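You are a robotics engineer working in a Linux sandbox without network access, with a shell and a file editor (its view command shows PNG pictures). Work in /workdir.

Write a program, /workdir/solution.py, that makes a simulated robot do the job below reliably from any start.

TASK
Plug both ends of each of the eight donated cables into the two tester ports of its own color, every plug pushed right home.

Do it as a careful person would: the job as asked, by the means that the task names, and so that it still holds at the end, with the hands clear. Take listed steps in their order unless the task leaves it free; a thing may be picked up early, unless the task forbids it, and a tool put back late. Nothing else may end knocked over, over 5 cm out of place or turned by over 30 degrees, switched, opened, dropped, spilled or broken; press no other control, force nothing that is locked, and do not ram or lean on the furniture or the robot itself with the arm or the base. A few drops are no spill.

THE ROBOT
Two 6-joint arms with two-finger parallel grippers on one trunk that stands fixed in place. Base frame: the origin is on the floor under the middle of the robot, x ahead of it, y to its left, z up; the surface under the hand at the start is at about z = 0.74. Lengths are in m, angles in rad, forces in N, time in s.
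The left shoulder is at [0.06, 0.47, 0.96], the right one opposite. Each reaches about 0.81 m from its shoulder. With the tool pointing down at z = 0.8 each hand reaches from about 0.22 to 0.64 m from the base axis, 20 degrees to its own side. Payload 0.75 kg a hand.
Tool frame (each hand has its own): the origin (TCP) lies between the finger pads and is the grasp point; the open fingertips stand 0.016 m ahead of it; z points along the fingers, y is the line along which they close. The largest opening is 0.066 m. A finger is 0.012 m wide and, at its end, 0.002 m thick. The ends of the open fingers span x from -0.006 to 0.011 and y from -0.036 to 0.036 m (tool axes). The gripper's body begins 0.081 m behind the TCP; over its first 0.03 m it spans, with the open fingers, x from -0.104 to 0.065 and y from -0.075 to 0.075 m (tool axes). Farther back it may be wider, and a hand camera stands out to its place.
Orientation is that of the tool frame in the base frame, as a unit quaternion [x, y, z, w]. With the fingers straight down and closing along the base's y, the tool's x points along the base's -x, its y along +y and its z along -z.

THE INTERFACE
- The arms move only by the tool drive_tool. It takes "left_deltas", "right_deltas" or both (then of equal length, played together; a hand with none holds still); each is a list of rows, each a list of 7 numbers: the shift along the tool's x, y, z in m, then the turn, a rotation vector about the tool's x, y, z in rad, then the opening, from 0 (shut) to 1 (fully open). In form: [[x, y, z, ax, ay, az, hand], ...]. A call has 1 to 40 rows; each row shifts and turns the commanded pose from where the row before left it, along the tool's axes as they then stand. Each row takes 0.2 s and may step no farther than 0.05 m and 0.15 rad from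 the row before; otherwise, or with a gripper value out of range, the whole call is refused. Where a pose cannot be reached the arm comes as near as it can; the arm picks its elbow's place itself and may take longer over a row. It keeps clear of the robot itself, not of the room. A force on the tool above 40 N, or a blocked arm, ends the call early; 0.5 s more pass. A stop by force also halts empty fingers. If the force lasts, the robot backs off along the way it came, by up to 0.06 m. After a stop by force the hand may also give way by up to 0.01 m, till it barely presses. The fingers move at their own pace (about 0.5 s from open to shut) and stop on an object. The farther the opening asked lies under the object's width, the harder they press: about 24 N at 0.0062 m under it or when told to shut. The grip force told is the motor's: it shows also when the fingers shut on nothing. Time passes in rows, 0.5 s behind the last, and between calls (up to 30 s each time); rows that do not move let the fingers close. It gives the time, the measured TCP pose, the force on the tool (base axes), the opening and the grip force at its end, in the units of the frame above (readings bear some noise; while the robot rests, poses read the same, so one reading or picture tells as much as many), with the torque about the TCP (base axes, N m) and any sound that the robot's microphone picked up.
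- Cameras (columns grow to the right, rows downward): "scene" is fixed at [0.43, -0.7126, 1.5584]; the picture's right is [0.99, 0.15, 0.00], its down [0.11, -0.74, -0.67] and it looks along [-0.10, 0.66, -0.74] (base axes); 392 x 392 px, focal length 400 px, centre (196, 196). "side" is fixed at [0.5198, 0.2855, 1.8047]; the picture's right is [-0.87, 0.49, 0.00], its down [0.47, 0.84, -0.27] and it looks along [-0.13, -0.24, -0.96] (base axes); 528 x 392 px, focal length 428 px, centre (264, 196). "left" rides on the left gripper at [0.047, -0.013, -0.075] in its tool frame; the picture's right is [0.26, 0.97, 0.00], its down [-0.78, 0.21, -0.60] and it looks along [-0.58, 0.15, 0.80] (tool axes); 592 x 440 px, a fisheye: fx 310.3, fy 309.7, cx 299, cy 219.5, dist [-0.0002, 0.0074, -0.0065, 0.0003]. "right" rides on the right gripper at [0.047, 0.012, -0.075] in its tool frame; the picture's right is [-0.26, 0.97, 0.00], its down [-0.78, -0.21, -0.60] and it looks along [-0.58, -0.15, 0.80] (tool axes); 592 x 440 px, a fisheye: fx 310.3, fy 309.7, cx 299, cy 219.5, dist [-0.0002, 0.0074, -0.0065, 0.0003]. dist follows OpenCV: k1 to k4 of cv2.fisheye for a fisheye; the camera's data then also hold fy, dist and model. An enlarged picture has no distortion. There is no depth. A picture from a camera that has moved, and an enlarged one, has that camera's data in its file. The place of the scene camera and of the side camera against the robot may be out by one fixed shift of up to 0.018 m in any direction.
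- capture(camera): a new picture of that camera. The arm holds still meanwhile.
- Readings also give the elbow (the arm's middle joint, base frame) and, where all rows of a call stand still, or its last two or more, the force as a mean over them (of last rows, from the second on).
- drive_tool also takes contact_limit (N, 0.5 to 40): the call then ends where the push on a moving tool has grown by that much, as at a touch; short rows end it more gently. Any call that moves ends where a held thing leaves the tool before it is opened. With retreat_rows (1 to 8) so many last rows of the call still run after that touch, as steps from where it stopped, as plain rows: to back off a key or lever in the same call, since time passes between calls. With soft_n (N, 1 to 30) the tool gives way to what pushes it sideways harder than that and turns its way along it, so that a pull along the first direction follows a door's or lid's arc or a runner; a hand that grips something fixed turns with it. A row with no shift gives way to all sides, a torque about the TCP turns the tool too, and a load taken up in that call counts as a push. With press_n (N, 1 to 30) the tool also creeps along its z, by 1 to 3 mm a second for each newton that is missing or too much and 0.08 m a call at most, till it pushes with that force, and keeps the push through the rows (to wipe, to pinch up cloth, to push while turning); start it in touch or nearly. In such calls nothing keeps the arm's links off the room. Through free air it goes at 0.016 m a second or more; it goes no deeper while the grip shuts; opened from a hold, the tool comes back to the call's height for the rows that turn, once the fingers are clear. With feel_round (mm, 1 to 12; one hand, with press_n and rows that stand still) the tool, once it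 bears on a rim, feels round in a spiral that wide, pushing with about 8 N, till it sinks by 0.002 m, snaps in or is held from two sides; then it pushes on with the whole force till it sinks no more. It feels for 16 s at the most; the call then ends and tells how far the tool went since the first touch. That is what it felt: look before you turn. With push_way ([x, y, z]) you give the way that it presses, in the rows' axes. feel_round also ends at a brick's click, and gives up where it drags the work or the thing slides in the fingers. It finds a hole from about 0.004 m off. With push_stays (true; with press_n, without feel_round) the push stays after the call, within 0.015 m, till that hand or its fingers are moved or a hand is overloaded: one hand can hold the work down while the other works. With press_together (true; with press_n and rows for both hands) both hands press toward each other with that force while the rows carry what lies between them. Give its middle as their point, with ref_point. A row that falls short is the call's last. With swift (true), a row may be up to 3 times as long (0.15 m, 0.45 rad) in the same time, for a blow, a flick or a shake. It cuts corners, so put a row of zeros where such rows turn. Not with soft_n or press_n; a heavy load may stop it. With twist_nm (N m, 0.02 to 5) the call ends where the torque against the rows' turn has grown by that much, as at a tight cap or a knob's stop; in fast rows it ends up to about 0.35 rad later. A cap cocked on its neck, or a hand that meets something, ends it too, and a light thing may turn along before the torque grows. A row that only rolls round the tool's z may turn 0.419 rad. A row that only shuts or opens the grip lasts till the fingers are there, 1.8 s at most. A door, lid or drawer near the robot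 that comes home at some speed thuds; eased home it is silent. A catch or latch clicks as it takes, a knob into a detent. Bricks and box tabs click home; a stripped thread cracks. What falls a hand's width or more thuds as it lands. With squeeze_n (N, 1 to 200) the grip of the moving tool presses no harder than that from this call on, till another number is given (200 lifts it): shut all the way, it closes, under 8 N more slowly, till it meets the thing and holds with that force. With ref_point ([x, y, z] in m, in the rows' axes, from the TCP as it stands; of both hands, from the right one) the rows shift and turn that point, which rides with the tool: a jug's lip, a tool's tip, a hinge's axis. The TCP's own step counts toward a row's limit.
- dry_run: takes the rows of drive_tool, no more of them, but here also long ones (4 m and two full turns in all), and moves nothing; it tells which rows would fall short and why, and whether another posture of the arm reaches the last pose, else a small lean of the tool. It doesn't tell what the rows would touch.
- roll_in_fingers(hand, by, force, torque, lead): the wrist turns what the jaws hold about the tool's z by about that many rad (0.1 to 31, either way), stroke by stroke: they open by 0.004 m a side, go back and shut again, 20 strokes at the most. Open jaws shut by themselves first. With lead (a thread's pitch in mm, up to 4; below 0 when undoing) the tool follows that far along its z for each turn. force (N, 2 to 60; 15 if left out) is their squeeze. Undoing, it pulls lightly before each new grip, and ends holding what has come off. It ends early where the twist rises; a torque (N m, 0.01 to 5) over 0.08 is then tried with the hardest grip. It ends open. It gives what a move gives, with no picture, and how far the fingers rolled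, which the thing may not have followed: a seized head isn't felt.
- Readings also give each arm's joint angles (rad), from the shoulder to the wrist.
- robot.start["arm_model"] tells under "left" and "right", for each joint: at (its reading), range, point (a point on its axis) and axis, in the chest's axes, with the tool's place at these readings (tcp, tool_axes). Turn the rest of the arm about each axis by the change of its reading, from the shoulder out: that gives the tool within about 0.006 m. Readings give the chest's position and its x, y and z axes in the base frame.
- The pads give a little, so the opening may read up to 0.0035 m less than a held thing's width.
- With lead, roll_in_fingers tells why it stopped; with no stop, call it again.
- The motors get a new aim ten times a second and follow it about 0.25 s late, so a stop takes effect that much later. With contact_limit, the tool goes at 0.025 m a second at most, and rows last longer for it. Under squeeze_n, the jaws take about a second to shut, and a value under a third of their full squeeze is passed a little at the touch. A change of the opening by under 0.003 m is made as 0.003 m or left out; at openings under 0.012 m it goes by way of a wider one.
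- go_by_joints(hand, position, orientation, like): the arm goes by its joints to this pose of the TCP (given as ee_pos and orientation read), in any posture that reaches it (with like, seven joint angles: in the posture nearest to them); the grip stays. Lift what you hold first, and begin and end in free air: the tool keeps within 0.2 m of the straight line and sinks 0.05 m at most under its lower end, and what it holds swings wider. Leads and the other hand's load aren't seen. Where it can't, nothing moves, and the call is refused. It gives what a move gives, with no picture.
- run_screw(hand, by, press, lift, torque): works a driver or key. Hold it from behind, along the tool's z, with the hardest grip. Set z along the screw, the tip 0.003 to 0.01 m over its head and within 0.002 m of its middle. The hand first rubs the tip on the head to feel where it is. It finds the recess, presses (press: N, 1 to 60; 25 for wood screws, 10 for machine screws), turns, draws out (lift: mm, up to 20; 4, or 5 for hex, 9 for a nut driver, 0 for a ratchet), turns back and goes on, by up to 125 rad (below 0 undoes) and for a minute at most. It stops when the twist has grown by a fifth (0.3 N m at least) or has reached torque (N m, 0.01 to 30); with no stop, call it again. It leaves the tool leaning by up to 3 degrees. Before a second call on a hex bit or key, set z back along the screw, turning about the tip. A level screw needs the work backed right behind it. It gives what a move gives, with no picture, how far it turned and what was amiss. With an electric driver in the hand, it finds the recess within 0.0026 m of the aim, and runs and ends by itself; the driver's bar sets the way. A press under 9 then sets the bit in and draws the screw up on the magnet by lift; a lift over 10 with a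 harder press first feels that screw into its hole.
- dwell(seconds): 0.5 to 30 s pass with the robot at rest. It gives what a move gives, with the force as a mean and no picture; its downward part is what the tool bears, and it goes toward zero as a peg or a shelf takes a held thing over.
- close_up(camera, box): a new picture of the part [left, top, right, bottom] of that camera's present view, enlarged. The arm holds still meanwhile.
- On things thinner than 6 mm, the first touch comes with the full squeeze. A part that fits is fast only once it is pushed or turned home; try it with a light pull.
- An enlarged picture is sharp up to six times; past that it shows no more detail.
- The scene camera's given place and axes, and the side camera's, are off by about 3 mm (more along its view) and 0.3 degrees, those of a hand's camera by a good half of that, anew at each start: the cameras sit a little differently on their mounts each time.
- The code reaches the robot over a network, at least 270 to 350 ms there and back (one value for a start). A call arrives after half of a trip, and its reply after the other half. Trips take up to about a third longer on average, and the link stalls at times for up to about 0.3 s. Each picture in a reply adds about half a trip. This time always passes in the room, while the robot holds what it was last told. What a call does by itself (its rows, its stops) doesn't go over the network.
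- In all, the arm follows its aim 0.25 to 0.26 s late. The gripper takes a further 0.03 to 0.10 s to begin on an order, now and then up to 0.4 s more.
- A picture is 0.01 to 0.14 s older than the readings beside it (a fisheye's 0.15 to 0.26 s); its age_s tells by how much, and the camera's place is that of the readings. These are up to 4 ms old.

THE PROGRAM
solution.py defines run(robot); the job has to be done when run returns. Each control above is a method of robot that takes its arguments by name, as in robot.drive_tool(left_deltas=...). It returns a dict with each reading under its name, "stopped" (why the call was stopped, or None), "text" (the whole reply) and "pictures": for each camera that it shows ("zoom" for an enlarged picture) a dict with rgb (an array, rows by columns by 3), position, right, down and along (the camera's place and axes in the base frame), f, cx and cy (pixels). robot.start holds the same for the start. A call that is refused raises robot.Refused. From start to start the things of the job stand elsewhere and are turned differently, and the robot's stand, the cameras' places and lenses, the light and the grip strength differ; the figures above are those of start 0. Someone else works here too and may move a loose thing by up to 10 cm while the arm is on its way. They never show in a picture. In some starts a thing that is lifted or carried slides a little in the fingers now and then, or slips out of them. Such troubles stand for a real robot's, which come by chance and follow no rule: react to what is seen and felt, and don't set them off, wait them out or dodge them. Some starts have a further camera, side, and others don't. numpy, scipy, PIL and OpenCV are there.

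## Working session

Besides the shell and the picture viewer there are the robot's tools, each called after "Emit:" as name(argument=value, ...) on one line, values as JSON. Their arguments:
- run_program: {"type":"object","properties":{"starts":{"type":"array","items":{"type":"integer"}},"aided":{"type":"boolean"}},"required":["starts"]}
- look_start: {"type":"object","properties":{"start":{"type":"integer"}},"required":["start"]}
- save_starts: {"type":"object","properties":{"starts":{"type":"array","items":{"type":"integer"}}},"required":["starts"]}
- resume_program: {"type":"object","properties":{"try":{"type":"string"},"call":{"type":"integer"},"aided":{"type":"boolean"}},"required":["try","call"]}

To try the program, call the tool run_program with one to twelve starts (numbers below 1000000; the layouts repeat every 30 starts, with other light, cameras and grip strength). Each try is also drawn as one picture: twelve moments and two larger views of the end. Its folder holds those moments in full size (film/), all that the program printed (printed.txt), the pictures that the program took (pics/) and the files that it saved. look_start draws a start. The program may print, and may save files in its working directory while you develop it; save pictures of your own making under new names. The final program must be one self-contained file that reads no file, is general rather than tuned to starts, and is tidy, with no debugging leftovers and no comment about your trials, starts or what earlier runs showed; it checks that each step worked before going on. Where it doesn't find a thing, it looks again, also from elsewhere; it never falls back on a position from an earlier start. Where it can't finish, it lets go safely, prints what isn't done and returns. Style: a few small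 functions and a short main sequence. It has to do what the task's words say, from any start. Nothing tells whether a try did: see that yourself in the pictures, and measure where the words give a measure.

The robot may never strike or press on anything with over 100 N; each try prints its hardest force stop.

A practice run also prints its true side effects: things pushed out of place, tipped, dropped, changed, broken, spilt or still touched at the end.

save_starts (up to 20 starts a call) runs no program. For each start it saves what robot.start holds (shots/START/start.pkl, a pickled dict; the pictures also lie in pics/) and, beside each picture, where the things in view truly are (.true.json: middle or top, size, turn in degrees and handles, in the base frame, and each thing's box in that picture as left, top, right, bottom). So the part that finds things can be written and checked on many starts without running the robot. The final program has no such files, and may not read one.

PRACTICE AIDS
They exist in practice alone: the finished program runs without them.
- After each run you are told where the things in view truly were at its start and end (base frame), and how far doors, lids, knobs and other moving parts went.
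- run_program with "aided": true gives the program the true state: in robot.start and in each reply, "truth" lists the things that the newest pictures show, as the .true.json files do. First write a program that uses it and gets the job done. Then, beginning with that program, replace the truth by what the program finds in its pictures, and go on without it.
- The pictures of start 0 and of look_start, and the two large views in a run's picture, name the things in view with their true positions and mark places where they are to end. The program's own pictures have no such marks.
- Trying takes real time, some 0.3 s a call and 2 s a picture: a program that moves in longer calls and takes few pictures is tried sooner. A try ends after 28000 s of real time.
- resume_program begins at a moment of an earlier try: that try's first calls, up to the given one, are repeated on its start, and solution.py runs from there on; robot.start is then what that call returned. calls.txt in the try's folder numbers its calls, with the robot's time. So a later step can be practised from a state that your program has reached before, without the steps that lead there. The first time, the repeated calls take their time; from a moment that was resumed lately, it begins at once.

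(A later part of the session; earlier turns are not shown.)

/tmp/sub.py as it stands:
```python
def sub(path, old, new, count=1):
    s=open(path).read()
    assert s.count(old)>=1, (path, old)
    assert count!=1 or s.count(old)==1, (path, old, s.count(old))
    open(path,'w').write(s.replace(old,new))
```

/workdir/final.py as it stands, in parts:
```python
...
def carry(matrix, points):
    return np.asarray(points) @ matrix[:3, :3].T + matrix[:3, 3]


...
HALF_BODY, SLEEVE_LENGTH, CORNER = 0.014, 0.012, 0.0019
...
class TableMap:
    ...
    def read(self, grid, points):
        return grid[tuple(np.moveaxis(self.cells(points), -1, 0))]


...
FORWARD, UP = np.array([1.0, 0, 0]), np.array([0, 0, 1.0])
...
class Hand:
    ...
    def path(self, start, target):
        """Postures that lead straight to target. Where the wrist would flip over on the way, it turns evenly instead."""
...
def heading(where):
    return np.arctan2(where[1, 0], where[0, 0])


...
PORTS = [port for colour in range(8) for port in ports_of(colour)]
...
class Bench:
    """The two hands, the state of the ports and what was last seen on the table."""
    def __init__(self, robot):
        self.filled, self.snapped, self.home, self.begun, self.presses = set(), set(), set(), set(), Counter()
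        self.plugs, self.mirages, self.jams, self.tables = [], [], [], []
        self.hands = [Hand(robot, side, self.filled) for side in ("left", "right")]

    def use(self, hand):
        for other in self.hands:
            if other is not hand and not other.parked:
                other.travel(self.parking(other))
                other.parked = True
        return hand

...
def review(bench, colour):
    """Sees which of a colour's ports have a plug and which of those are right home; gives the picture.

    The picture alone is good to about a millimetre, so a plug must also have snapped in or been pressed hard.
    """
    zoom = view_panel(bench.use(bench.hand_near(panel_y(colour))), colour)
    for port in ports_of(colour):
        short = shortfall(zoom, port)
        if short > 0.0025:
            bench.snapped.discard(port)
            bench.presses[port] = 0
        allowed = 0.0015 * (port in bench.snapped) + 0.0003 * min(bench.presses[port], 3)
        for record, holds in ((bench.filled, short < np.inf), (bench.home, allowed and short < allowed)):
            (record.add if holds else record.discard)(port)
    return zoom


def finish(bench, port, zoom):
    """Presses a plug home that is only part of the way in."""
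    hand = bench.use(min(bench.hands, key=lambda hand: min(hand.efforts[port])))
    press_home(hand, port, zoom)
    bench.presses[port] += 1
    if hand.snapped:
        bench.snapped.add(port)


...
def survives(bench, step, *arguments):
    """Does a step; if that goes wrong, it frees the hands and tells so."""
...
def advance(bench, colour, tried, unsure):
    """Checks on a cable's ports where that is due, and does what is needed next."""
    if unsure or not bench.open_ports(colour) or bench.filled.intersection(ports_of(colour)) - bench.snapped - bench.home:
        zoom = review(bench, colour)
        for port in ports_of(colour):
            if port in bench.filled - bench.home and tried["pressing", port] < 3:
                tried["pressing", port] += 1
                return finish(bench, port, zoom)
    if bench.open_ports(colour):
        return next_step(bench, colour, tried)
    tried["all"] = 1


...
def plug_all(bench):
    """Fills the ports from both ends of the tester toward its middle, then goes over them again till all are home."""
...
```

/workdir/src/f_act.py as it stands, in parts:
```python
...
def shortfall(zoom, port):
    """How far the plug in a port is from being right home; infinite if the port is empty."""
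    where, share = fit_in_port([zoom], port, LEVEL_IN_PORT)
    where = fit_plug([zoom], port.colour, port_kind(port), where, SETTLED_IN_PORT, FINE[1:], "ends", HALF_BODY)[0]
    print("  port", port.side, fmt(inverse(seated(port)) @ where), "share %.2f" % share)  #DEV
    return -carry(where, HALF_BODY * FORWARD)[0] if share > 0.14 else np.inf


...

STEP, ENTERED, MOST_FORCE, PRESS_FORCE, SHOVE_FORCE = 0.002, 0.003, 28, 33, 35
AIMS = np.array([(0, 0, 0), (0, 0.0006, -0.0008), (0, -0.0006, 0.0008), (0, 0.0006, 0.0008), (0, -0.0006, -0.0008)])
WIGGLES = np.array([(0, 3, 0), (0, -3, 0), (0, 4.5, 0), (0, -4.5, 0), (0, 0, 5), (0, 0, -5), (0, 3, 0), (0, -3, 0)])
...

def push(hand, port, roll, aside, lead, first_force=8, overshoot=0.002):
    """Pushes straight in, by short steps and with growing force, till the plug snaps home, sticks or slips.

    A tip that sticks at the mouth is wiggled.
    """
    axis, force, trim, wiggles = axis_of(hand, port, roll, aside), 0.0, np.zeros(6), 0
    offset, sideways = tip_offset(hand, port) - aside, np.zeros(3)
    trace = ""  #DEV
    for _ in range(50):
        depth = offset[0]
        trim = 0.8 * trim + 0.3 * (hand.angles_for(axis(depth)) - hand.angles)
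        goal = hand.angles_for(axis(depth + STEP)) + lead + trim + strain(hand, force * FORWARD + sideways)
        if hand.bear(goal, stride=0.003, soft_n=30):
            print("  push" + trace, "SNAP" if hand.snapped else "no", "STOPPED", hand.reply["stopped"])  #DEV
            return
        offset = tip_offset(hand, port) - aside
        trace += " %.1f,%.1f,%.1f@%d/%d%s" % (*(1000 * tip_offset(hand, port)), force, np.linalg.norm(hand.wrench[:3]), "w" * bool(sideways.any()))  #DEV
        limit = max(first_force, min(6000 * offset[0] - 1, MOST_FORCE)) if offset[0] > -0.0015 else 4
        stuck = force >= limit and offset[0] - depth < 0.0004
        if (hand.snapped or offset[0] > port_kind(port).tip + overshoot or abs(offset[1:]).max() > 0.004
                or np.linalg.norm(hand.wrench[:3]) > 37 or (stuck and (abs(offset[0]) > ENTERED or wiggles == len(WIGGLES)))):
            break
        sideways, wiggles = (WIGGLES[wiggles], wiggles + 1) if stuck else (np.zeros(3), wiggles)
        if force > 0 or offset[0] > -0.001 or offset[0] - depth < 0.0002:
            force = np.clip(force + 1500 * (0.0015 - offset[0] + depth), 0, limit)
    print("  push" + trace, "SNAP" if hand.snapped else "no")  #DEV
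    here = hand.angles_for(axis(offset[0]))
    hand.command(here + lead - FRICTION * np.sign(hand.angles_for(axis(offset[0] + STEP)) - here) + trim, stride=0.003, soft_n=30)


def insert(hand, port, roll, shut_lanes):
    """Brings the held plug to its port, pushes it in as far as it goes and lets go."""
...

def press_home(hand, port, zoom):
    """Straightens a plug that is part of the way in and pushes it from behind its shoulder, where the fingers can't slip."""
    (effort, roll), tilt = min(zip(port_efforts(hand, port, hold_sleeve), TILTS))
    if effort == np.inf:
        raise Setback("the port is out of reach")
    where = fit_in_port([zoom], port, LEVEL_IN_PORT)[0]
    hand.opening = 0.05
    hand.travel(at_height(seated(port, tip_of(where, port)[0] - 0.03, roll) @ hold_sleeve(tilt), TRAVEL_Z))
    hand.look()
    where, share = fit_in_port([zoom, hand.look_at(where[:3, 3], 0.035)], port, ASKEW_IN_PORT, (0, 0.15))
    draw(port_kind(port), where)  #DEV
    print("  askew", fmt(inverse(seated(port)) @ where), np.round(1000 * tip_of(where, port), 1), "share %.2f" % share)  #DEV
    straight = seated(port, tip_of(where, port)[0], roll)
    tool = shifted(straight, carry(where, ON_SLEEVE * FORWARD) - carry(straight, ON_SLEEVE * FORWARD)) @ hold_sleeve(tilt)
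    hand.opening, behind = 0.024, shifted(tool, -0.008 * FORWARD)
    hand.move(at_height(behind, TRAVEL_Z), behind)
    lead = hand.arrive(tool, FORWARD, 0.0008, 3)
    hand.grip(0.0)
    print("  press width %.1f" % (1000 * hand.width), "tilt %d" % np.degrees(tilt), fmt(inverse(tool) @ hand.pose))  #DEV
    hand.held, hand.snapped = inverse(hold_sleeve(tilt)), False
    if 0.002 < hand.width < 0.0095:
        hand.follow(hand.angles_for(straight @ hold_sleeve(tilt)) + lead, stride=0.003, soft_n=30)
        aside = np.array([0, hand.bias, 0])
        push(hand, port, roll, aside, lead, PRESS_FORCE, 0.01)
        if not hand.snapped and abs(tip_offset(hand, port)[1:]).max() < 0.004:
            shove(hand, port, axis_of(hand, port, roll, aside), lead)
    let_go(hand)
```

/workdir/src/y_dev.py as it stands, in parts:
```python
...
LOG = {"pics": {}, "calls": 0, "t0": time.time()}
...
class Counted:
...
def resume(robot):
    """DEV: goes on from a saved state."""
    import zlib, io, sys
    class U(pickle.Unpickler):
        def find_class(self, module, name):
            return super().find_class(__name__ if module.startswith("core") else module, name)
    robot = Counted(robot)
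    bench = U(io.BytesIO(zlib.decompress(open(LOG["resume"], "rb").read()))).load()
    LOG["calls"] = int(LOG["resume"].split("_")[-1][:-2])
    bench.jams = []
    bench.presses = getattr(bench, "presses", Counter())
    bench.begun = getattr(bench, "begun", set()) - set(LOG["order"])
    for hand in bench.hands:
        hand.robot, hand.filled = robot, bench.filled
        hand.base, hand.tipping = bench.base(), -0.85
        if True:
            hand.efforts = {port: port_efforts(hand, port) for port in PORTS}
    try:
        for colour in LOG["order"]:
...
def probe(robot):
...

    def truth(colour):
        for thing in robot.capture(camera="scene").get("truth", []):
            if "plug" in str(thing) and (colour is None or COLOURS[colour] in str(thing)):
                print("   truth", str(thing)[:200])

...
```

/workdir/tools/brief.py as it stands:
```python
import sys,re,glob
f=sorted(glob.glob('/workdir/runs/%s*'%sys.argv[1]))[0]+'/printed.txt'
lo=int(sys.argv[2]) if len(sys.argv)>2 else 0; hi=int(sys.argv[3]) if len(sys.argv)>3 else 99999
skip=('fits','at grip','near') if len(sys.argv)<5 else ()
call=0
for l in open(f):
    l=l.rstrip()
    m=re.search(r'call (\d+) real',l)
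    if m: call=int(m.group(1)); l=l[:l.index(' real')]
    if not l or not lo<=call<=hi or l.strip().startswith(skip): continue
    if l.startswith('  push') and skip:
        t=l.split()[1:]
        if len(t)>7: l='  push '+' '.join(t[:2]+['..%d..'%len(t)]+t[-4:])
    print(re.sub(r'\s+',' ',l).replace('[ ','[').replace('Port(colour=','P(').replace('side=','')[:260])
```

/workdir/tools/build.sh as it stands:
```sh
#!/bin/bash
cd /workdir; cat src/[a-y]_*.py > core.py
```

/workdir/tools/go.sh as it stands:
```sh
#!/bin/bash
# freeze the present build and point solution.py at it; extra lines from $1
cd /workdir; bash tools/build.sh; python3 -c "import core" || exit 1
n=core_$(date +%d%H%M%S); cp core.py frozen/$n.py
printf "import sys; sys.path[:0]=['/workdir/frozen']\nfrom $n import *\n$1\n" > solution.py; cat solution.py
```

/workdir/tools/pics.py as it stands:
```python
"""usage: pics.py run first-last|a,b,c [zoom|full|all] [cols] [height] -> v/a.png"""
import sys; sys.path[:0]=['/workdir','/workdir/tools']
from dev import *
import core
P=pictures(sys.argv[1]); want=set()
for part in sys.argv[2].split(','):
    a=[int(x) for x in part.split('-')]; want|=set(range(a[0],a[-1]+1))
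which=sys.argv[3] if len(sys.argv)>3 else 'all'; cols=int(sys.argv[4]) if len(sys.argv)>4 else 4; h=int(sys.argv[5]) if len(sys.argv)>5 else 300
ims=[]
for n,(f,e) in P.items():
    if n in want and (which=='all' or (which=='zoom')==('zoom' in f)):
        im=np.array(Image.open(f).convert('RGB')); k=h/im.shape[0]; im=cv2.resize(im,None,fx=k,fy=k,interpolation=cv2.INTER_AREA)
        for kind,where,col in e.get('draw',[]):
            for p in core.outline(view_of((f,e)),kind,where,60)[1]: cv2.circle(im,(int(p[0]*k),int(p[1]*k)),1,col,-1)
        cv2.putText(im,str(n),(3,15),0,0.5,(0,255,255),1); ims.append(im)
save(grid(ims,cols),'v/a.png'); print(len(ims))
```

View /workdir/v/a.png

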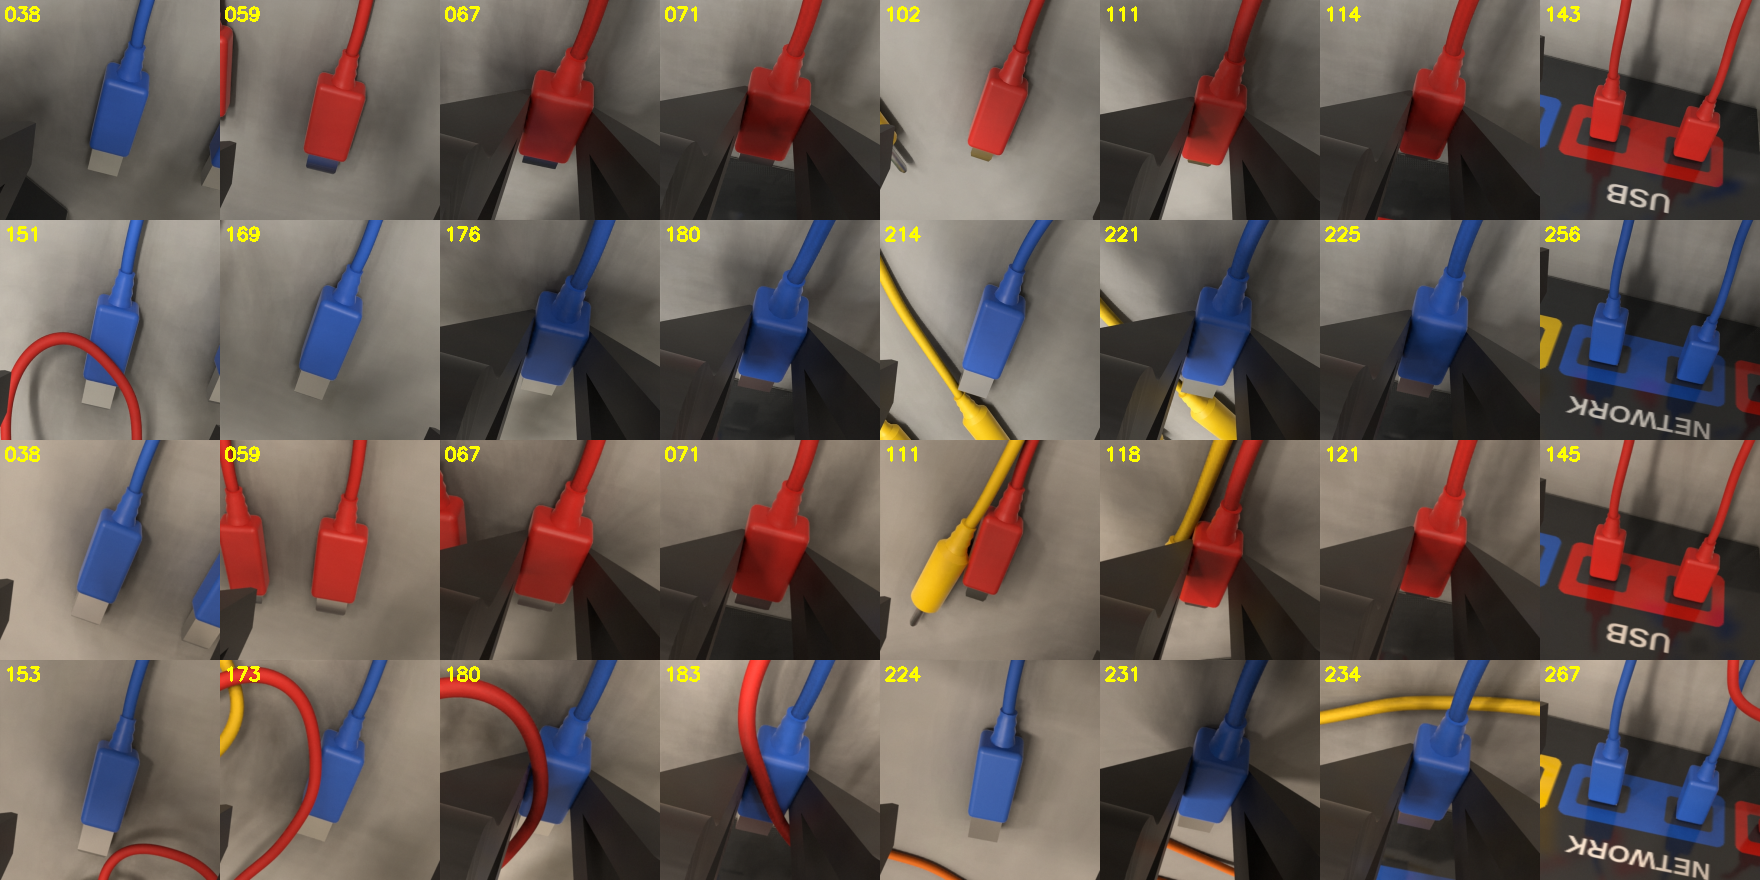

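```bash
cd /workdir && cp -r src src_v8 && cat > /tmp/e10.py <<'EOF'
import sys; sys.path.insert(0,'/tmp')
from sub import sub
F,G='src/f_act.py','src/g_job.py'
sub(F, '''    """How far the plug in a port is from being right home; infinite if the port is empty."""''',
       '''    """How far the plug in a port is from being right home, infinite if the port is empty, and how askew it sits."""''')
sub(F, '''    return -carry(where, HALF_BODY * FORWARD)[0] if share > 0.14 else np.inf''',
       '''    return (-carry(where, HALF_BODY * FORWARD)[0], abs(heading(where))) if share > 0.14 else (np.inf, 0.0)''')
sub(F, '''STEP, ENTERED, MOST_FORCE, PRESS_FORCE, SHOVE_FORCE = 0.002, 0.003, 28, 33, 35
''', '''STEP, ENTERED, ASKEW = 0.002, 0.003, 0.055
FIRST_FORCE, GENTLE_FORCE, MOST_FORCE, PRESS_FORCE, SHOVE_FORCE = 8, 15, 28, 33, 35
''')
sub(F, "def push(hand, port, roll, aside, lead, first_force=8, overshoot=0.002):", "def push(hand, port, roll, aside, lead, forces=(FIRST_FORCE, MOST_FORCE), overshoot=0.002):")
sub(F, "limit = max(first_force, min(6000 * offset[0] - 1, MOST_FORCE)) if", "limit = np.clip(6000 * offset[0] - 1, *forces) if")
sub(F, '''def press_home(hand, port, zoom):
    """Straightens a plug that is part of the way in and pushes it from behind its shoulder, where the fingers can't slip."""''',
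       '''def press_home(hand, port, zoom, force):
    """Straightens a plug in its port and pushes it from behind its shoulder, where the fingers can't slip."""''')
sub(F, '''        push(hand, port, roll, aside, lead, PRESS_FORCE, 0.01)
        if not hand.snapped and abs(''', '''        push(hand, port, roll, aside, lead, (force, force), 0.01)
        if force >= PRESS_FORCE and not hand.snapped and abs(''')
sub(G, '''        self.filled, self.snapped, self.home, self.begun, self.presses = set(), set(), set(), set(), Counter()
''', '''        self.filled, self.snapped, self.home, self.askew = set(), set(), set(), set()
        self.begun, self.presses = set(), Counter()
''')
sub(G, '''    """Sees which of a colour's ports have a plug and which of those are right home; gives the picture.
''', '''    """Sees which of a colour's ports have a plug, which of those are right home and which askew; gives the picture.
''')
sub(G, "        short = shortfall(zoom, port)\n", "        short, skew = shortfall(zoom, port)\n")
sub(G, "(bench.home, allowed and short < allowed)):", "(bench.home, allowed and short < allowed), (bench.askew, skew > ASKEW)):")
sub(G, '''    """Presses a plug home that is only part of the way in."""
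    hand = bench.use(min(bench.hands, key=lambda hand: min(hand.efforts[port])))
    press_home(hand, port, zoom)
    bench.presses[port] += 1
''', '''    """Presses a plug home that is only part of the way in; one that has merely been tugged askew needs less force."""
    hand = bench.use(min(bench.hands, key=lambda hand: min(hand.efforts[port])))
    press_home(hand, port, zoom, GENTLE_FORCE if port in bench.home else PRESS_FORCE)
    bench.presses[port] += port not in bench.home
''')
sub(G, '''            if port in bench.filled - bench.home and tried["pressing", port] < 3:
''', '''            if tried["pressing", port] < (3 if port in bench.filled - bench.home else 1 if port in bench.askew else 0):
''')
sub('src/y_dev.py', '''    bench.jams = []
''', '''    bench.jams, bench.askew = [], set()
''')
s=open('src/y_dev.py').read()
s=s[:s.index("    def truth(colour):")]+'''    bench.snapped.update(PORTS)
    plug_all(bench)
    survives(bench, Bench.use, None)
    print("not home", [port for port in PORTS if port not in bench.home], "askew", bench.askew)
    print((" " * 100 + "\\n") * 40)
    pickle.dump(LOG, open("log.pkl", "wb"))
'''
open('src/y_dev.py','w').write(s)
EOF
python3 /tmp/e10.py && bash tools/final.sh && diff frozen/final_037.py final.py; bash tools/go.sh "LOG['start']=289; run=probe"
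```

```text
1623 final.py
1062c1062
<     """How far the plug in a port is from being right home; infinite if the port is empty."""
---
>     """How far the plug in a port is from being right home, infinite if the port is empty, and how askew it sits."""
1065c1065
<     return -carry(where, HALF_BODY * FORWARD)[0] if share > 0.14 else np.inf
---
>     return (-carry(where, HALF_BODY * FORWARD)[0], abs(heading(where))) if share > 0.14 else (np.inf, 0.0)
1139c1139,1140
< STEP, ENTERED, MOST_FORCE, PRESS_FORCE, SHOVE_FORCE = 0.002, 0.003, 28, 33, 35
---
> STEP, ENTERED, ASKEW = 0.002, 0.003, 0.055
> FIRST_FORCE, GENTLE_FORCE, MOST_FORCE, PRESS_FORCE, SHOVE_FORCE = 8, 15, 28, 33, 35
1174c1175
< def push(hand, port, roll, aside, lead, first_force=8, overshoot=0.002):
---
> def push(hand, port, roll, aside, lead, forces=(FIRST_FORCE, MOST_FORCE), overshoot=0.002):
1188c1189
<         limit = max(first_force, min(6000 * offset[0] - 1, MOST_FORCE)) if offset[0] > -0.0015 else 4
---
>         limit = np.clip(6000 * offset[0] - 1, *forces) if offset[0] > -0.0015 else 4
1232,1233c1233,1234
< def press_home(hand, port, zoom):
<     """Straightens a plug that is part of the way in and pushes it from behind its shoulder, where the fingers can't slip."""
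---
> def press_home(hand, port, zoom, force):
>     """Straightens a plug in its port and pushes it from behind its shoulder, where the fingers can't slip."""
1252,1253c1253,1254
<         push(hand, port, roll, aside, lead, PRESS_FORCE, 0.01)
<         if not hand.snapped and abs(tip_offset(hand, port)[1:]).max() < 0.004:
---
>         push(hand, port, roll, aside, lead, (force, force), 0.01)
>         if force >= PRESS_FORCE and not hand.snapped and abs(tip_offset(hand, port)[1:]).max() < 0.004:
1269c1270,1271
<         self.filled, self.snapped, self.home, self.begun, self.presses = set(), set(), set(), set(), Counter()
---
>         self.filled, self.snapped, self.home, self.askew = set(), set(), set(), set()
>         self.begun, self.presses = set(), Counter()
1515c1517
<     """Sees which of a colour's ports have a plug and which of those are right home; gives the picture.
---
>     """Sees which of a colour's ports have a plug, which of those are right home and which askew; gives the picture.
1521c1523
<         short = shortfall(zoom, port)
---
>         short, skew = shortfall(zoom, port)
1526c1528
<         for record, holds in ((bench.filled, short < np.inf), (bench.home, allowed and short < allowed)):
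---
>         for record, holds in ((bench.filled, short < np.inf), (bench.home, allowed and short < allowed), (bench.askew, skew > ASKEW)):
1532c1534
<     """Presses a plug home that is only part of the way in."""
---
>     """Presses a plug home that is only part of the way in; one that has merely been tugged askew needs less force."""
1534,1535c1536,1537
<     press_home(hand, port, zoom)
<     bench.presses[port] += 1
---
>     press_home(hand, port, zoom, GENTLE_FORCE if port in bench.home else PRESS_FORCE)
>     bench.presses[port] += port not in bench.home
1577c1579
<             if port in bench.filled - bench.home and tried["pressing", port] < 3:
---
>             if tried["pressing", port] < (3 if port in bench.filled - bench.home else 1 if port in bench.askew else 0):
import sys; sys.path[:0]=['/workdir/frozen']
from core_01141856 import *
LOG['start']=289; run=probe
```

Emit:
resume_program(try="037_start289", call=936)

```text
start 289: the program ran to its end; ended at 1811 s after 127 calls; force stops 0; side effects: none; picture: runs/040_start289/film.png
truly, at the start (base frame, m): red cable middle [0.355, 0.244, 0.743]; red plug middle [0.456, 0.267, 0.745], turned -90.0 degrees; red plug middle [0.45, 0.222, 0.745], turned -90.0 degrees; blue cable middle [0.397, 0.343, 0.743]; blue plug middle [0.461, 0.416, 0.747], turned -54.0 degrees; blue plug middle [0.492, 0.383, 0.747], turned -54.0 degrees; yellow cable middle [0.343, 0.158, 0.743]; yellow plug middle [0.441, 0.184, 0.746], turned -87.0 degrees; yellow plug middle [0.438, 0.139, 0.746], turned -87.0 degrees; green cable middle [0.393, -0.05, 0.743]; green plug middle [0.474, 0.005, 0.746], turned -69.0 degrees; green plug middle [0.494, -0.035, 0.746], turned -69.0 degrees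; orange cable middle [0.374, 0.063, 0.743]; orange plug middle [0.48, 0.097, 0.747], turned -83.0 degrees; orange plug middle [0.479, 0.052, 0.747], turned -83.0 degrees; white cable middle [0.329, -0.095, 0.744]
truly, at the end (base frame, m): red cable middle [0.436, 0.331, 0.773]; red plug middle [0.53, 0.368, 0.792], turned -90.0 degrees; red plug middle [0.529, 0.322, 0.792], turned -90.0 degrees; blue cable middle [0.437, 0.259, 0.771]; blue plug middle [0.532, 0.278, 0.792], turned -91.0 degrees; blue plug middle [0.532, 0.232, 0.791], turned -90.0 degrees; yellow cable middle [0.438, 0.164, 0.775]; yellow plug middle [0.533, 0.188, 0.792], turned -90.0 degrees; yellow plug middle [0.533, 0.143, 0.792], turned -90.0 degrees; green cable middle [0.435, 0.076, 0.772]; green plug middle [0.53, 0.098, 0.792], turned -90.0 degrees; green plug middle [0.53, 0.053, 0.792], turned -90.0 degrees; orange cable middle [0.438, -0.026, 0.771]; orange plug middle [0.54, 0.008, 0.792], turned -91.0 degrees; orange plug middle [0.54, -0.038, 0.792], turned -90.0 degrees; white cable middle [0.438, -0.104, 0.774]
```

```bash
cd /workdir && grep -v '^ *$' runs/040_start289/printed.txt | cut -c1-260 | head -24; bash tools/go.sh "LOG['start']=282; run=probe"
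```

```text
red t=1635 call 23 real 38
  port 1 [-1.1 -1.1 -0.4 -0.  -0.9  4.8] share 0.33
  port -1 [-0.8  2.  -0.8  0.  -3.  -6.3] share 0.30
  askew [-1.8 -1.2  0.   0.2  0.3  5. ] [ 7.1  0.8 -0.1] share 0.34
  press width 5.5 tilt 20 [-0.5  0.7  0.7 -0.2  0.3 -0.3]
  push 8.3,-0.6,-1.1@0/10 8.2,-0.7,-1.4@2/8 8.2,-0.7,-1.5@4/13 9.8,0.0,-0.8@6/9 9.8,-0.1,-0.8@6/15 9.9,-0.1,-0.9@8/22 10.2,-0.1,-0.8@11/20 10.3,-0.1,-0.8@12/28 11.1,-0.5,-0.7@14/24 11.2,-0.6,-0.7@15/25 no
red t=1684 call 49 real 80
  port 1 [-0.1  0.5 -0.1 -0.  -0.3  0.1] share 0.29
  port -1 [-0.9  1.8 -0.8 -0.  -2.9 -5.9] share 0.37
  askew [-0.6  1.8 -1.1  0.1 -3.8 -5.8] [ 5.3 -0.2  0.3] share 0.31
  press width 5.5 tilt 20 [ 0.1 -0.6  0.1  0.   0.2 -0.1]
  push 5.5,1.6,-2.1@0/10 5.6,1.1,-2.0@2/9 5.6,0.3,-1.9@4/14 6.7,-0.3,-1.3@6/10 6.8,-0.2,-1.2@7/18 6.9,-0.3,-1.3@9/19 7.0,-0.4,-1.3@11/22 7.5,-0.8,-1.2@13/16 7.7,-0.7,-1.1@15/23 no
red t=1718 call 71 real 116
  port 1 [ 0.3  0.3 -0.1 -0.  -0.6  0.5] share 0.30
  port -1 [ 0.4  0.1  0.2  0.   0.1 -0.4] share 0.28
blue t=1720 call 74 real 119
  port 1 [ 0.4  0.6 -0.2  0.  -1.  -1.3] share 0.28
  port -1 [ 0.3  0.3 -0.6 -0.  -2.1 -0.1] share 0.31
yellow t=1724 call 77 real 123
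  port 1 [ 0.4  0.5  0.1 -0.  -0.8 -1. ] share 0.24
  port -1 [ 0.5  0.5  0.1 -0.  -1.  -0.4] share 0.27
pink t=1727 call 80 real 126
  port 1 [ 0.6  0.3 -0.   0.  -0.4 -0.5] share 0.29
  port -1 [ 0.1  0.1  0.1 -0.  -0.8  0.1] share 0.27
import sys; sys.path[:0]=['/workdir/frozen']
from core_01142305 import *
LOG['start']=282; run=probe
```

Emit:
resume_program(try="037_start282", call=998)

```text
start 282: the program ran to its end; ended at 1886 s after 143 calls; force stops 0; side effects: none; picture: runs/041_start282/film.png
truly, at the start (base frame, m): red cable middle [0.3, 0.134, 0.744]; red plug middle [0.363, 0.21, 0.745], turned -56.0 degrees; red plug middle [0.385, 0.184, 0.745], turned -49.0 degrees; blue cable middle [0.327, 0.382, 0.743]; blue plug middle [0.421, 0.356, 0.747], turned -119.0 degrees; blue plug middle [0.404, 0.313, 0.747], turned -119.0 degrees; yellow cable middle [0.322, 0.125, 0.746]; yellow plug middle [0.421, 0.14, 0.747], turned -90.0 degrees; yellow plug middle [0.417, 0.096, 0.746], turned -96.0 degrees; green cable middle [0.321, -0.082, 0.743]; green plug middle [0.408, -0.051, 0.746], turned -73.0 degrees; green plug middle [0.427, -0.093, 0.746], turned -73.0 degrees; orange cable middle [0.328, 0.03, 0.743]; orange plug middle [0.439, 0.045, 0.747], turned -93.0 degrees; orange plug middle [0.43, 0.001, 0.747], turned -93.0 degrees; white cable middle [0.254, -0.129, 0.744]
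truly, at the end (base frame, m): red cable middle [0.417, 0.255, 0.79]; red plug middle [0.48, 0.318, 0.792], turned -92.0 degrees; red plug middle [0.479, 0.272, 0.792], turned -88.0 degrees; blue cable middle [0.386, 0.212, 0.776]; blue plug middle [0.482, 0.228, 0.792], turned -91.0 degrees; blue plug middle [0.481, 0.182, 0.792], turned -90.0 degrees; yellow cable middle [0.413, 0.156, 0.781]; yellow plug middle [0.483, 0.093, 0.792], turned -90.0 degrees; yellow plug middle [0.482, 0.137, 0.792], turned -89.0 degrees; green cable middle [0.388, 0.043, 0.772]; green plug middle [0.48, 0.048, 0.791], turned -90.0 degrees; green plug middle [0.48, 0.003, 0.792], turned -90.0 degrees; orange cable middle [0.39, -0.075, 0.768]; orange plug middle [0.491, -0.042, 0.792], turned -90.0 degrees; orange plug middle [0.49, -0.088, 0.792], turned -90.0 degrees; white cable middle [0.391, -0.166, 0.772]
```

```bash
cd /workdir; grep -v '^ *$' runs/041_start282/printed.txt | cut -c1-260 | head -30; echo; python3 tools/brief.py 036_start215 100 260 | cut -c1-260
```

```text
red t=1693 call 23 real 1793
   missed by 10 25 
  port 1 [-0.5  1.  -0.1  0.  -0.6 -1.9] share 0.28
  port -1 [-0.9 -0.9 -0.9 -0.  -3.6  4.1] share 0.29
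  askew [ 0.5 -1.  -1.8 -0.  -7.6  4.8] [6.2 0.7 0.8] share 0.31
  press width 11.4 tilt 14 [-0.4  0.5  0.1  0.   0.1  0. ]
red t=1719 call 36 real 1830
  port 1 [-0.1  0.9 -0.2  0.  -0.7 -2.1] share 0.29
  port -1 [-0.5 -1.  -0.9 -0.  -3.5  4.5] share 0.29
blue t=1721 call 39 real 1835
  port 1 [ 0.3  0.5 -0.1  0.  -0.6 -1.4] share 0.28
  port -1 [-0.2  0.1 -0.3 -0.  -1.   0.1] share 0.29
yellow t=1724 call 42 real 1840
  port 1 [-0.6  0.2 -0.  -0.  -1.2 -0.3] share 0.27
  port -1 [ 0.5  0.4  0.1 -0.  -1.1 -0.3] share 0.28
pink t=1727 call 45 real 1845
  port 1 [ 0.6  0.4 -0.  -0.  -0.4 -0.3] share 0.29
  port -1 [-0.1  0.2  0.2 -0.  -0.4  0. ] share 0.26
purple t=1734 call 49 real 1854
  port 1 [-0.2  0.3 -0.3  0.  -2.  -0.4] share 0.28
  port -1 [ 0.1  0.4 -0.5 -0.  -2.1 -0.1] share 0.28
green t=1738 call 52 real 1859
  port 1 [-0.1  0.7 -0.4 -0.  -1.6 -0.7] share 0.32
  port -1 [ 0.6  0.6 -0.1 -0.  -0.6 -0.8] share 0.38
white t=1746 call 56 real 1868
  port 1 [ 0.1  0.4  0.3 -0.   0.7 -1. ] share 0.30
  port -1 [-0.5 -0.5 -0.6 -0.  -2.3  2.9] share 0.31
orange t=1754 call 60 real 1877
  port 1 [ 0.2  0.5  0.1 -0.  -0.9 -0.7] share 0.29
  port -1 [-0.3  0.3 -0.  -0.  -1.1  0.1] share 0.28

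red t=219 call 129
 port 1 [0.2 0.1 -0.1 0. -0.1 -0.1] share 0.28
 port -1 [0. 0.1 -0.8 -0. -2.7 0.6] share 0.29
blue t=221 call 132
 survey 2 blu(-199 282 127) blu(-176 322 89) yel(-42 183 -105) yel(-90 165 -127) ora(-118 61 -7)
 wait for yellow
yellow t=228 call 136
 survey 2 blu(-176 323 89) blu(-201 285 127) yel(-42 183 -105) yel(-90 165 -119) ora(-119 62 0) ora(-127 17 -7)
 spread
 SETBACK stopped in row 20 (left hand): the force on the tool passed its limit at 40 N (the readings are from after the stop); the commanded pose is now the measured one
yellow t=242 call 141
 port 1 [0. 0. 0. 0. 0. 0.] share 0.00
 port -1 [0. 0. 0. 0. 0. 0.] share 0.00
 survey 2 blu(-201 285 127) blu(-174 325 89) yel(-41 183 -105) yel(-91 166 -127) ora(-128 17 -7) ora(-119 62 -7)
 spread
 SETBACK stopped in row 20 (left hand): the force on the tool passed its limit at 40 N (the readings are from after the stop); the commanded pose is now the measured one
yellow t=261 call 149
 port 1 [0. 0. 0. 0. 0. 0.] share 0.00
 port -1 [0. 0. 0. 0. 0. 0.] share 0.00
 survey 2 blu(-200 284 127) blu(-174 315 -97) yel(-42 183 -105) yel(-91 164 -119) ora(-118 62 0) ora(-127 17 -7)
 spread
 SETBACK stopped in row 20 (left hand): the force on the tool passed its limit at 40 N (the readings are from after the stop); the commanded pose is now the measured one
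yellow t=280 call 157
 port 1 [0. 0. 0. 0. 0. 0.] share 0.00
 port -1 [0. 0. 0. 0. 0. 0.] share 0.00
 survey 2 blu(-200 284 127) blu(-175 314 -97) yel(-42 183 -105) yel(-91 165 -127) ora(-119 62 0) ora(-126 17 -7)
 inspect small jack [-90.8 166.4 6.1 0. 0. -125.2] share 0.89
 to [-135. 110. 92.4] left tilt 14 skew 0
 even path [0.56 0.71 1.35 0.27 1.11 -1.78] [0.82 0.74 1.29 -0.29 1.15 1.9 ]
 width 11.2 of 12.2 along 0 gaps [12. 12.]
yellow t=329 call 176
 survey 2 blu(-204 278 97) blu(-171 310 82) yel(-131 112 -97) yel(-41 176 -45) ora(-127 17 -7) ora(-118 62 0)
 inspect small jack [-130.7 113.9 6.1 0. -0. -97.2] share 0.90
 insert P(2, -1) left effort 32 tilt 25 roll -12
 width 11.2 of 12.2 along -2.0 gaps [12. 12.]
 measure [-0.4 0.2 0.4 -0. -0.2 -0. ] share 0.28
 measure [-0.6 0. -0.1 0. -2.1 -0. ] share 0.27
 push 0.8,0.8,-0.4@0/11 1.1,0.3,-0.2@0/14 ..14.. 10.2,0.4,0.5@7/14 10.6,0.5,0.4@8/23 13.8,0.7,0.5@9/20 SNAP
yellow t=396 call 215
 survey 2 blu(-164 303 97) blu(-196 273 112) yel(-28 161 -29) ora(-118 62 0) ora(-128 18 0)
 inspect small jack [-31.5 162.7 6.1 0. -0. -32.2] share 0.91
 insert P(2, 1) left effort 29 tilt 29 roll 0
 width 11.2 of 12.2 along -2.0 gaps [12. 12.]
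 measure [-0.3 0.1 0.4 -0. -0.3 0. ] share 0.30
 measure [-0. 0.1 0.5 -0. -0.6 -0. ] share 0.24
 push 0.8,0.0,0.4@0/9 1.2,-0.0,0.4@0/12 ..14.. 10.2,0.5,0.6@7/24 10.6,0.7,0.4@8/28 13.8,0.8,0.6@10/19 SNAP
yellow t=457 call 255
 port 1 [0.4 0.5 -0.1 0. -1.5 -0.3] share 0.26
 port -1 [0.4 0.7 0. -0. -1.2 -1.2] share 0.27
blue t=459 call 258
 survey 2 blu(-194 270 112) blu(-164 298 97) ora(-118 61 -7)
 inspect network [-194.6 268.2 6.9 -0. 0. 112.7] share 0.94
 insert P(1, -1) left effort 28 tilt 25 roll 0
 width 13.9 of 15.0 along -2.0 gaps [12. 12.]
 measure [-0.1 0.9 -0.2 0. 0. -0. ] share 0.35
 measure [0.3 -0.6 -0.3 -0. -0.7 0.1] share 0.42
 push 0.7,0.9,0.1@0/6 2.3,-0.2,0.6@0/9 ..16.. 9.6,0.6,0.4@11/23 12.1,0.7,0.5@13/20 13.7,0.8,0.4@12/28 SNAP
```

```bash
cd /workdir && cat tools/drives.py | head -20; python3 tools/drives.py 036_start215 136 168 | cut -c1-260; python3 tools/pics.py 036_start215 132-168 full 4 330
```

```text
"""usage: drives.py run lo hi"""
import sys; sys.path[:0]=['/workdir','/workdir/tools']
from dev import *
from core import *
def chains(run):
    import re
    s=int(re.search(r'start(\d+)',folder(run)).group(1))
    st=pickle.load(open('/workdir/shots/%d/start.pkl'%(s%30),'rb'))
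    return {k:Chain(st,k) for k in ('left','right')}
def sensed(ch,d): return SAG-d['wrench']@ch[d['side']].forward(d['angles'])[1]/STIFFNESS
if __name__=='__main__':
    np.set_printoptions(precision=1,suppress=True,linewidth=220)
    L=log_of(sys.argv[1]); ch=chains(sys.argv[1])
    for d in L['drives']:
        if int(sys.argv[2])<=d['call']<=int(sys.argv[3]):
            print(d['call'],d['side'][0],d['rows'],'S' if 'soft_n' in d['options'] else 'F' if 'press_n' in d['options'] else '-',fmt(d['pose']),'q',np.round(d['angles'],2).tolist(),'lag',np.round(1000*(d['aim']-d['angles'])).astype(int),'sensed',np.round(1000*sensed(ch,d)).astype(int),'F',np.round(d['wrench'][:3]),'w%.1f'%(1000*d['width']),(d['stopped'] or '')[:50])
137 l 7 - [-251.4  136.6  185.9  179.3    0.2  179.8] q [1.01, 0.29, 1.64, -0.03, 1.19, 1.01] lag [  0   4 -18  11   8  -1] sensed [  1  -8  -9   0 -19   2] F [-3.  5. -1.] w66.0 
139 l 6 - [-147.8  135.6  190.1  179.9   -0.1 -179.8] q [0.83, 0.49, 1.3, -0.02, 1.32, 0.83] lag [ 0  1  1  3 -3 -3] sensed [  1 -12 -15   0 -32  -6] F [-7.  7. -2.] w66.0 
141 l 20 - [ -46.9  199.8   95.2 -177.8   15.5   75.8] q [0.5, 0.71, 1.29, 0.28, 1.1, -1.45] lag [0 0 0 0 0 0] sensed [ 4  8  7  1  6 -5] F [-2.  1.  5.] w48.2 stopped in row 20 (left hand): the force on the to
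142 l 20 - [-100.   136.8  147.3 -179.7   16.2 -180. ] q [0.84, 0.52, 1.43, -0.26, 0.97, 0.95] lag [ 3  4 -9 11  6 -5] sensed [ 15 -11 -14   1 -30   3] F [-5.  8. -1.] w66.0 
145 l 8 - [-250.3  136.1  187.8  179.7    0.4  179.8] q [1.01, 0.29, 1.64, -0.03, 1.19, 1.01] lag [  1 -19   1  14  11   1] sensed [-5 -7 11  0 32  6] F [ 4. -8. -2.] w66.0 
147 l 6 - [-146.7  135.1  188.1  179.9   -0.2 -179.7] q [0.83, 0.5, 1.3, -0.02, 1.31, 0.84] lag [ 1 -4  3  3  0 -4] sensed [ -3  -9 -11  -2 -27  -2] F [-6.  6. -1.] w66.0 
149 l 20 - [ -46.8  200.    94.9 -178.    15.4   76.6] q [0.5, 0.7, 1.3, 0.28, 1.09, -1.44] lag [0 0 0 0 0 0] sensed [ 2  8  7 -1  5 -5] F [-2.  1.  6.] w48.4 stopped in row 20 (left hand): the force on the to
150 l 19 - [-100.5  137.2  145.1 -179.8   16.4  179.9] q [0.84, 0.52, 1.44, -0.27, 0.96, 0.96] lag [  1   4 -17  19  16 -10] sensed [  7 -11 -12  -1 -23   3] F [-4.  6. -1.] w66.0 
153 l 8 - [-251.1  135.6  184.7  179.8    0.7  179.9] q [1.01, 0.29, 1.65, -0.03, 1.17, 1.02] lag [ -2 -20  -8  17  25  -5] sensed [ 5 -5 12  6 29  6] F [ 6. -7. -0.] w66.0 
155 l 6 - [-148.1  136.3  188.6 -180.     0.1 -179.8] q [0.83, 0.49, 1.32, -0.02, 1.3, 0.84] lag [ -1   5 -11   4   9  -3] sensed [ -1 -11 -15   0 -34  -2] F [-7.  8. -2.] w66.0 
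157 l 20 - [ -46.3  201.1   95.3 -178.1   15.3   76. ] q [0.5, 0.7, 1.3, 0.28, 1.09, -1.45] lag [0 0 0 0 0 0] sensed [ 3  9  8  0  6 -4] F [-2.  1.  6.] w48.2 stopped in row 20 (left hand): the force on the to
158 l 20 - [-100.7  137.5  145.1 -179.8   16.3  179.9] q [0.84, 0.52, 1.44, -0.26, 0.96, 0.96] lag [  2   4 -17  16  14  -8] sensed [  2  -9 -10  -3 -22   1] F [-5.  5. -0.] w66.0 
161 l 8 - [-249.6  135.   187.3  179.9    0.8 -179.8] q [1.01, 0.29, 1.64, -0.03, 1.18, 1.02] lag [  0 -20   0  17  19  -9] sensed [ 1 -5 12  4 31  6] F [ 5. -7. -1.] w66.0 
163 l 6 - [-148.7  135.3  189.4 -180.     0.1 -179.8] q [0.83, 0.49, 1.31, -0.02, 1.31, 0.84] lag [-3  5 -8  4  6 -5] sensed [ -4  -9 -14  -2 -34  -4] F [-8.  7. -1.] w66.0 
165 l 24 - [ -82.7  183.1   80.  -179.4   15.1   53.1] q [0.56, 0.71, 1.35, 0.27, 1.11, -1.78] lag [-7  2 -5  0  7 -9] sensed [ -5  -9 -12   3 -29  -5] F [-7.  5.  1.] w49.9 
14
```

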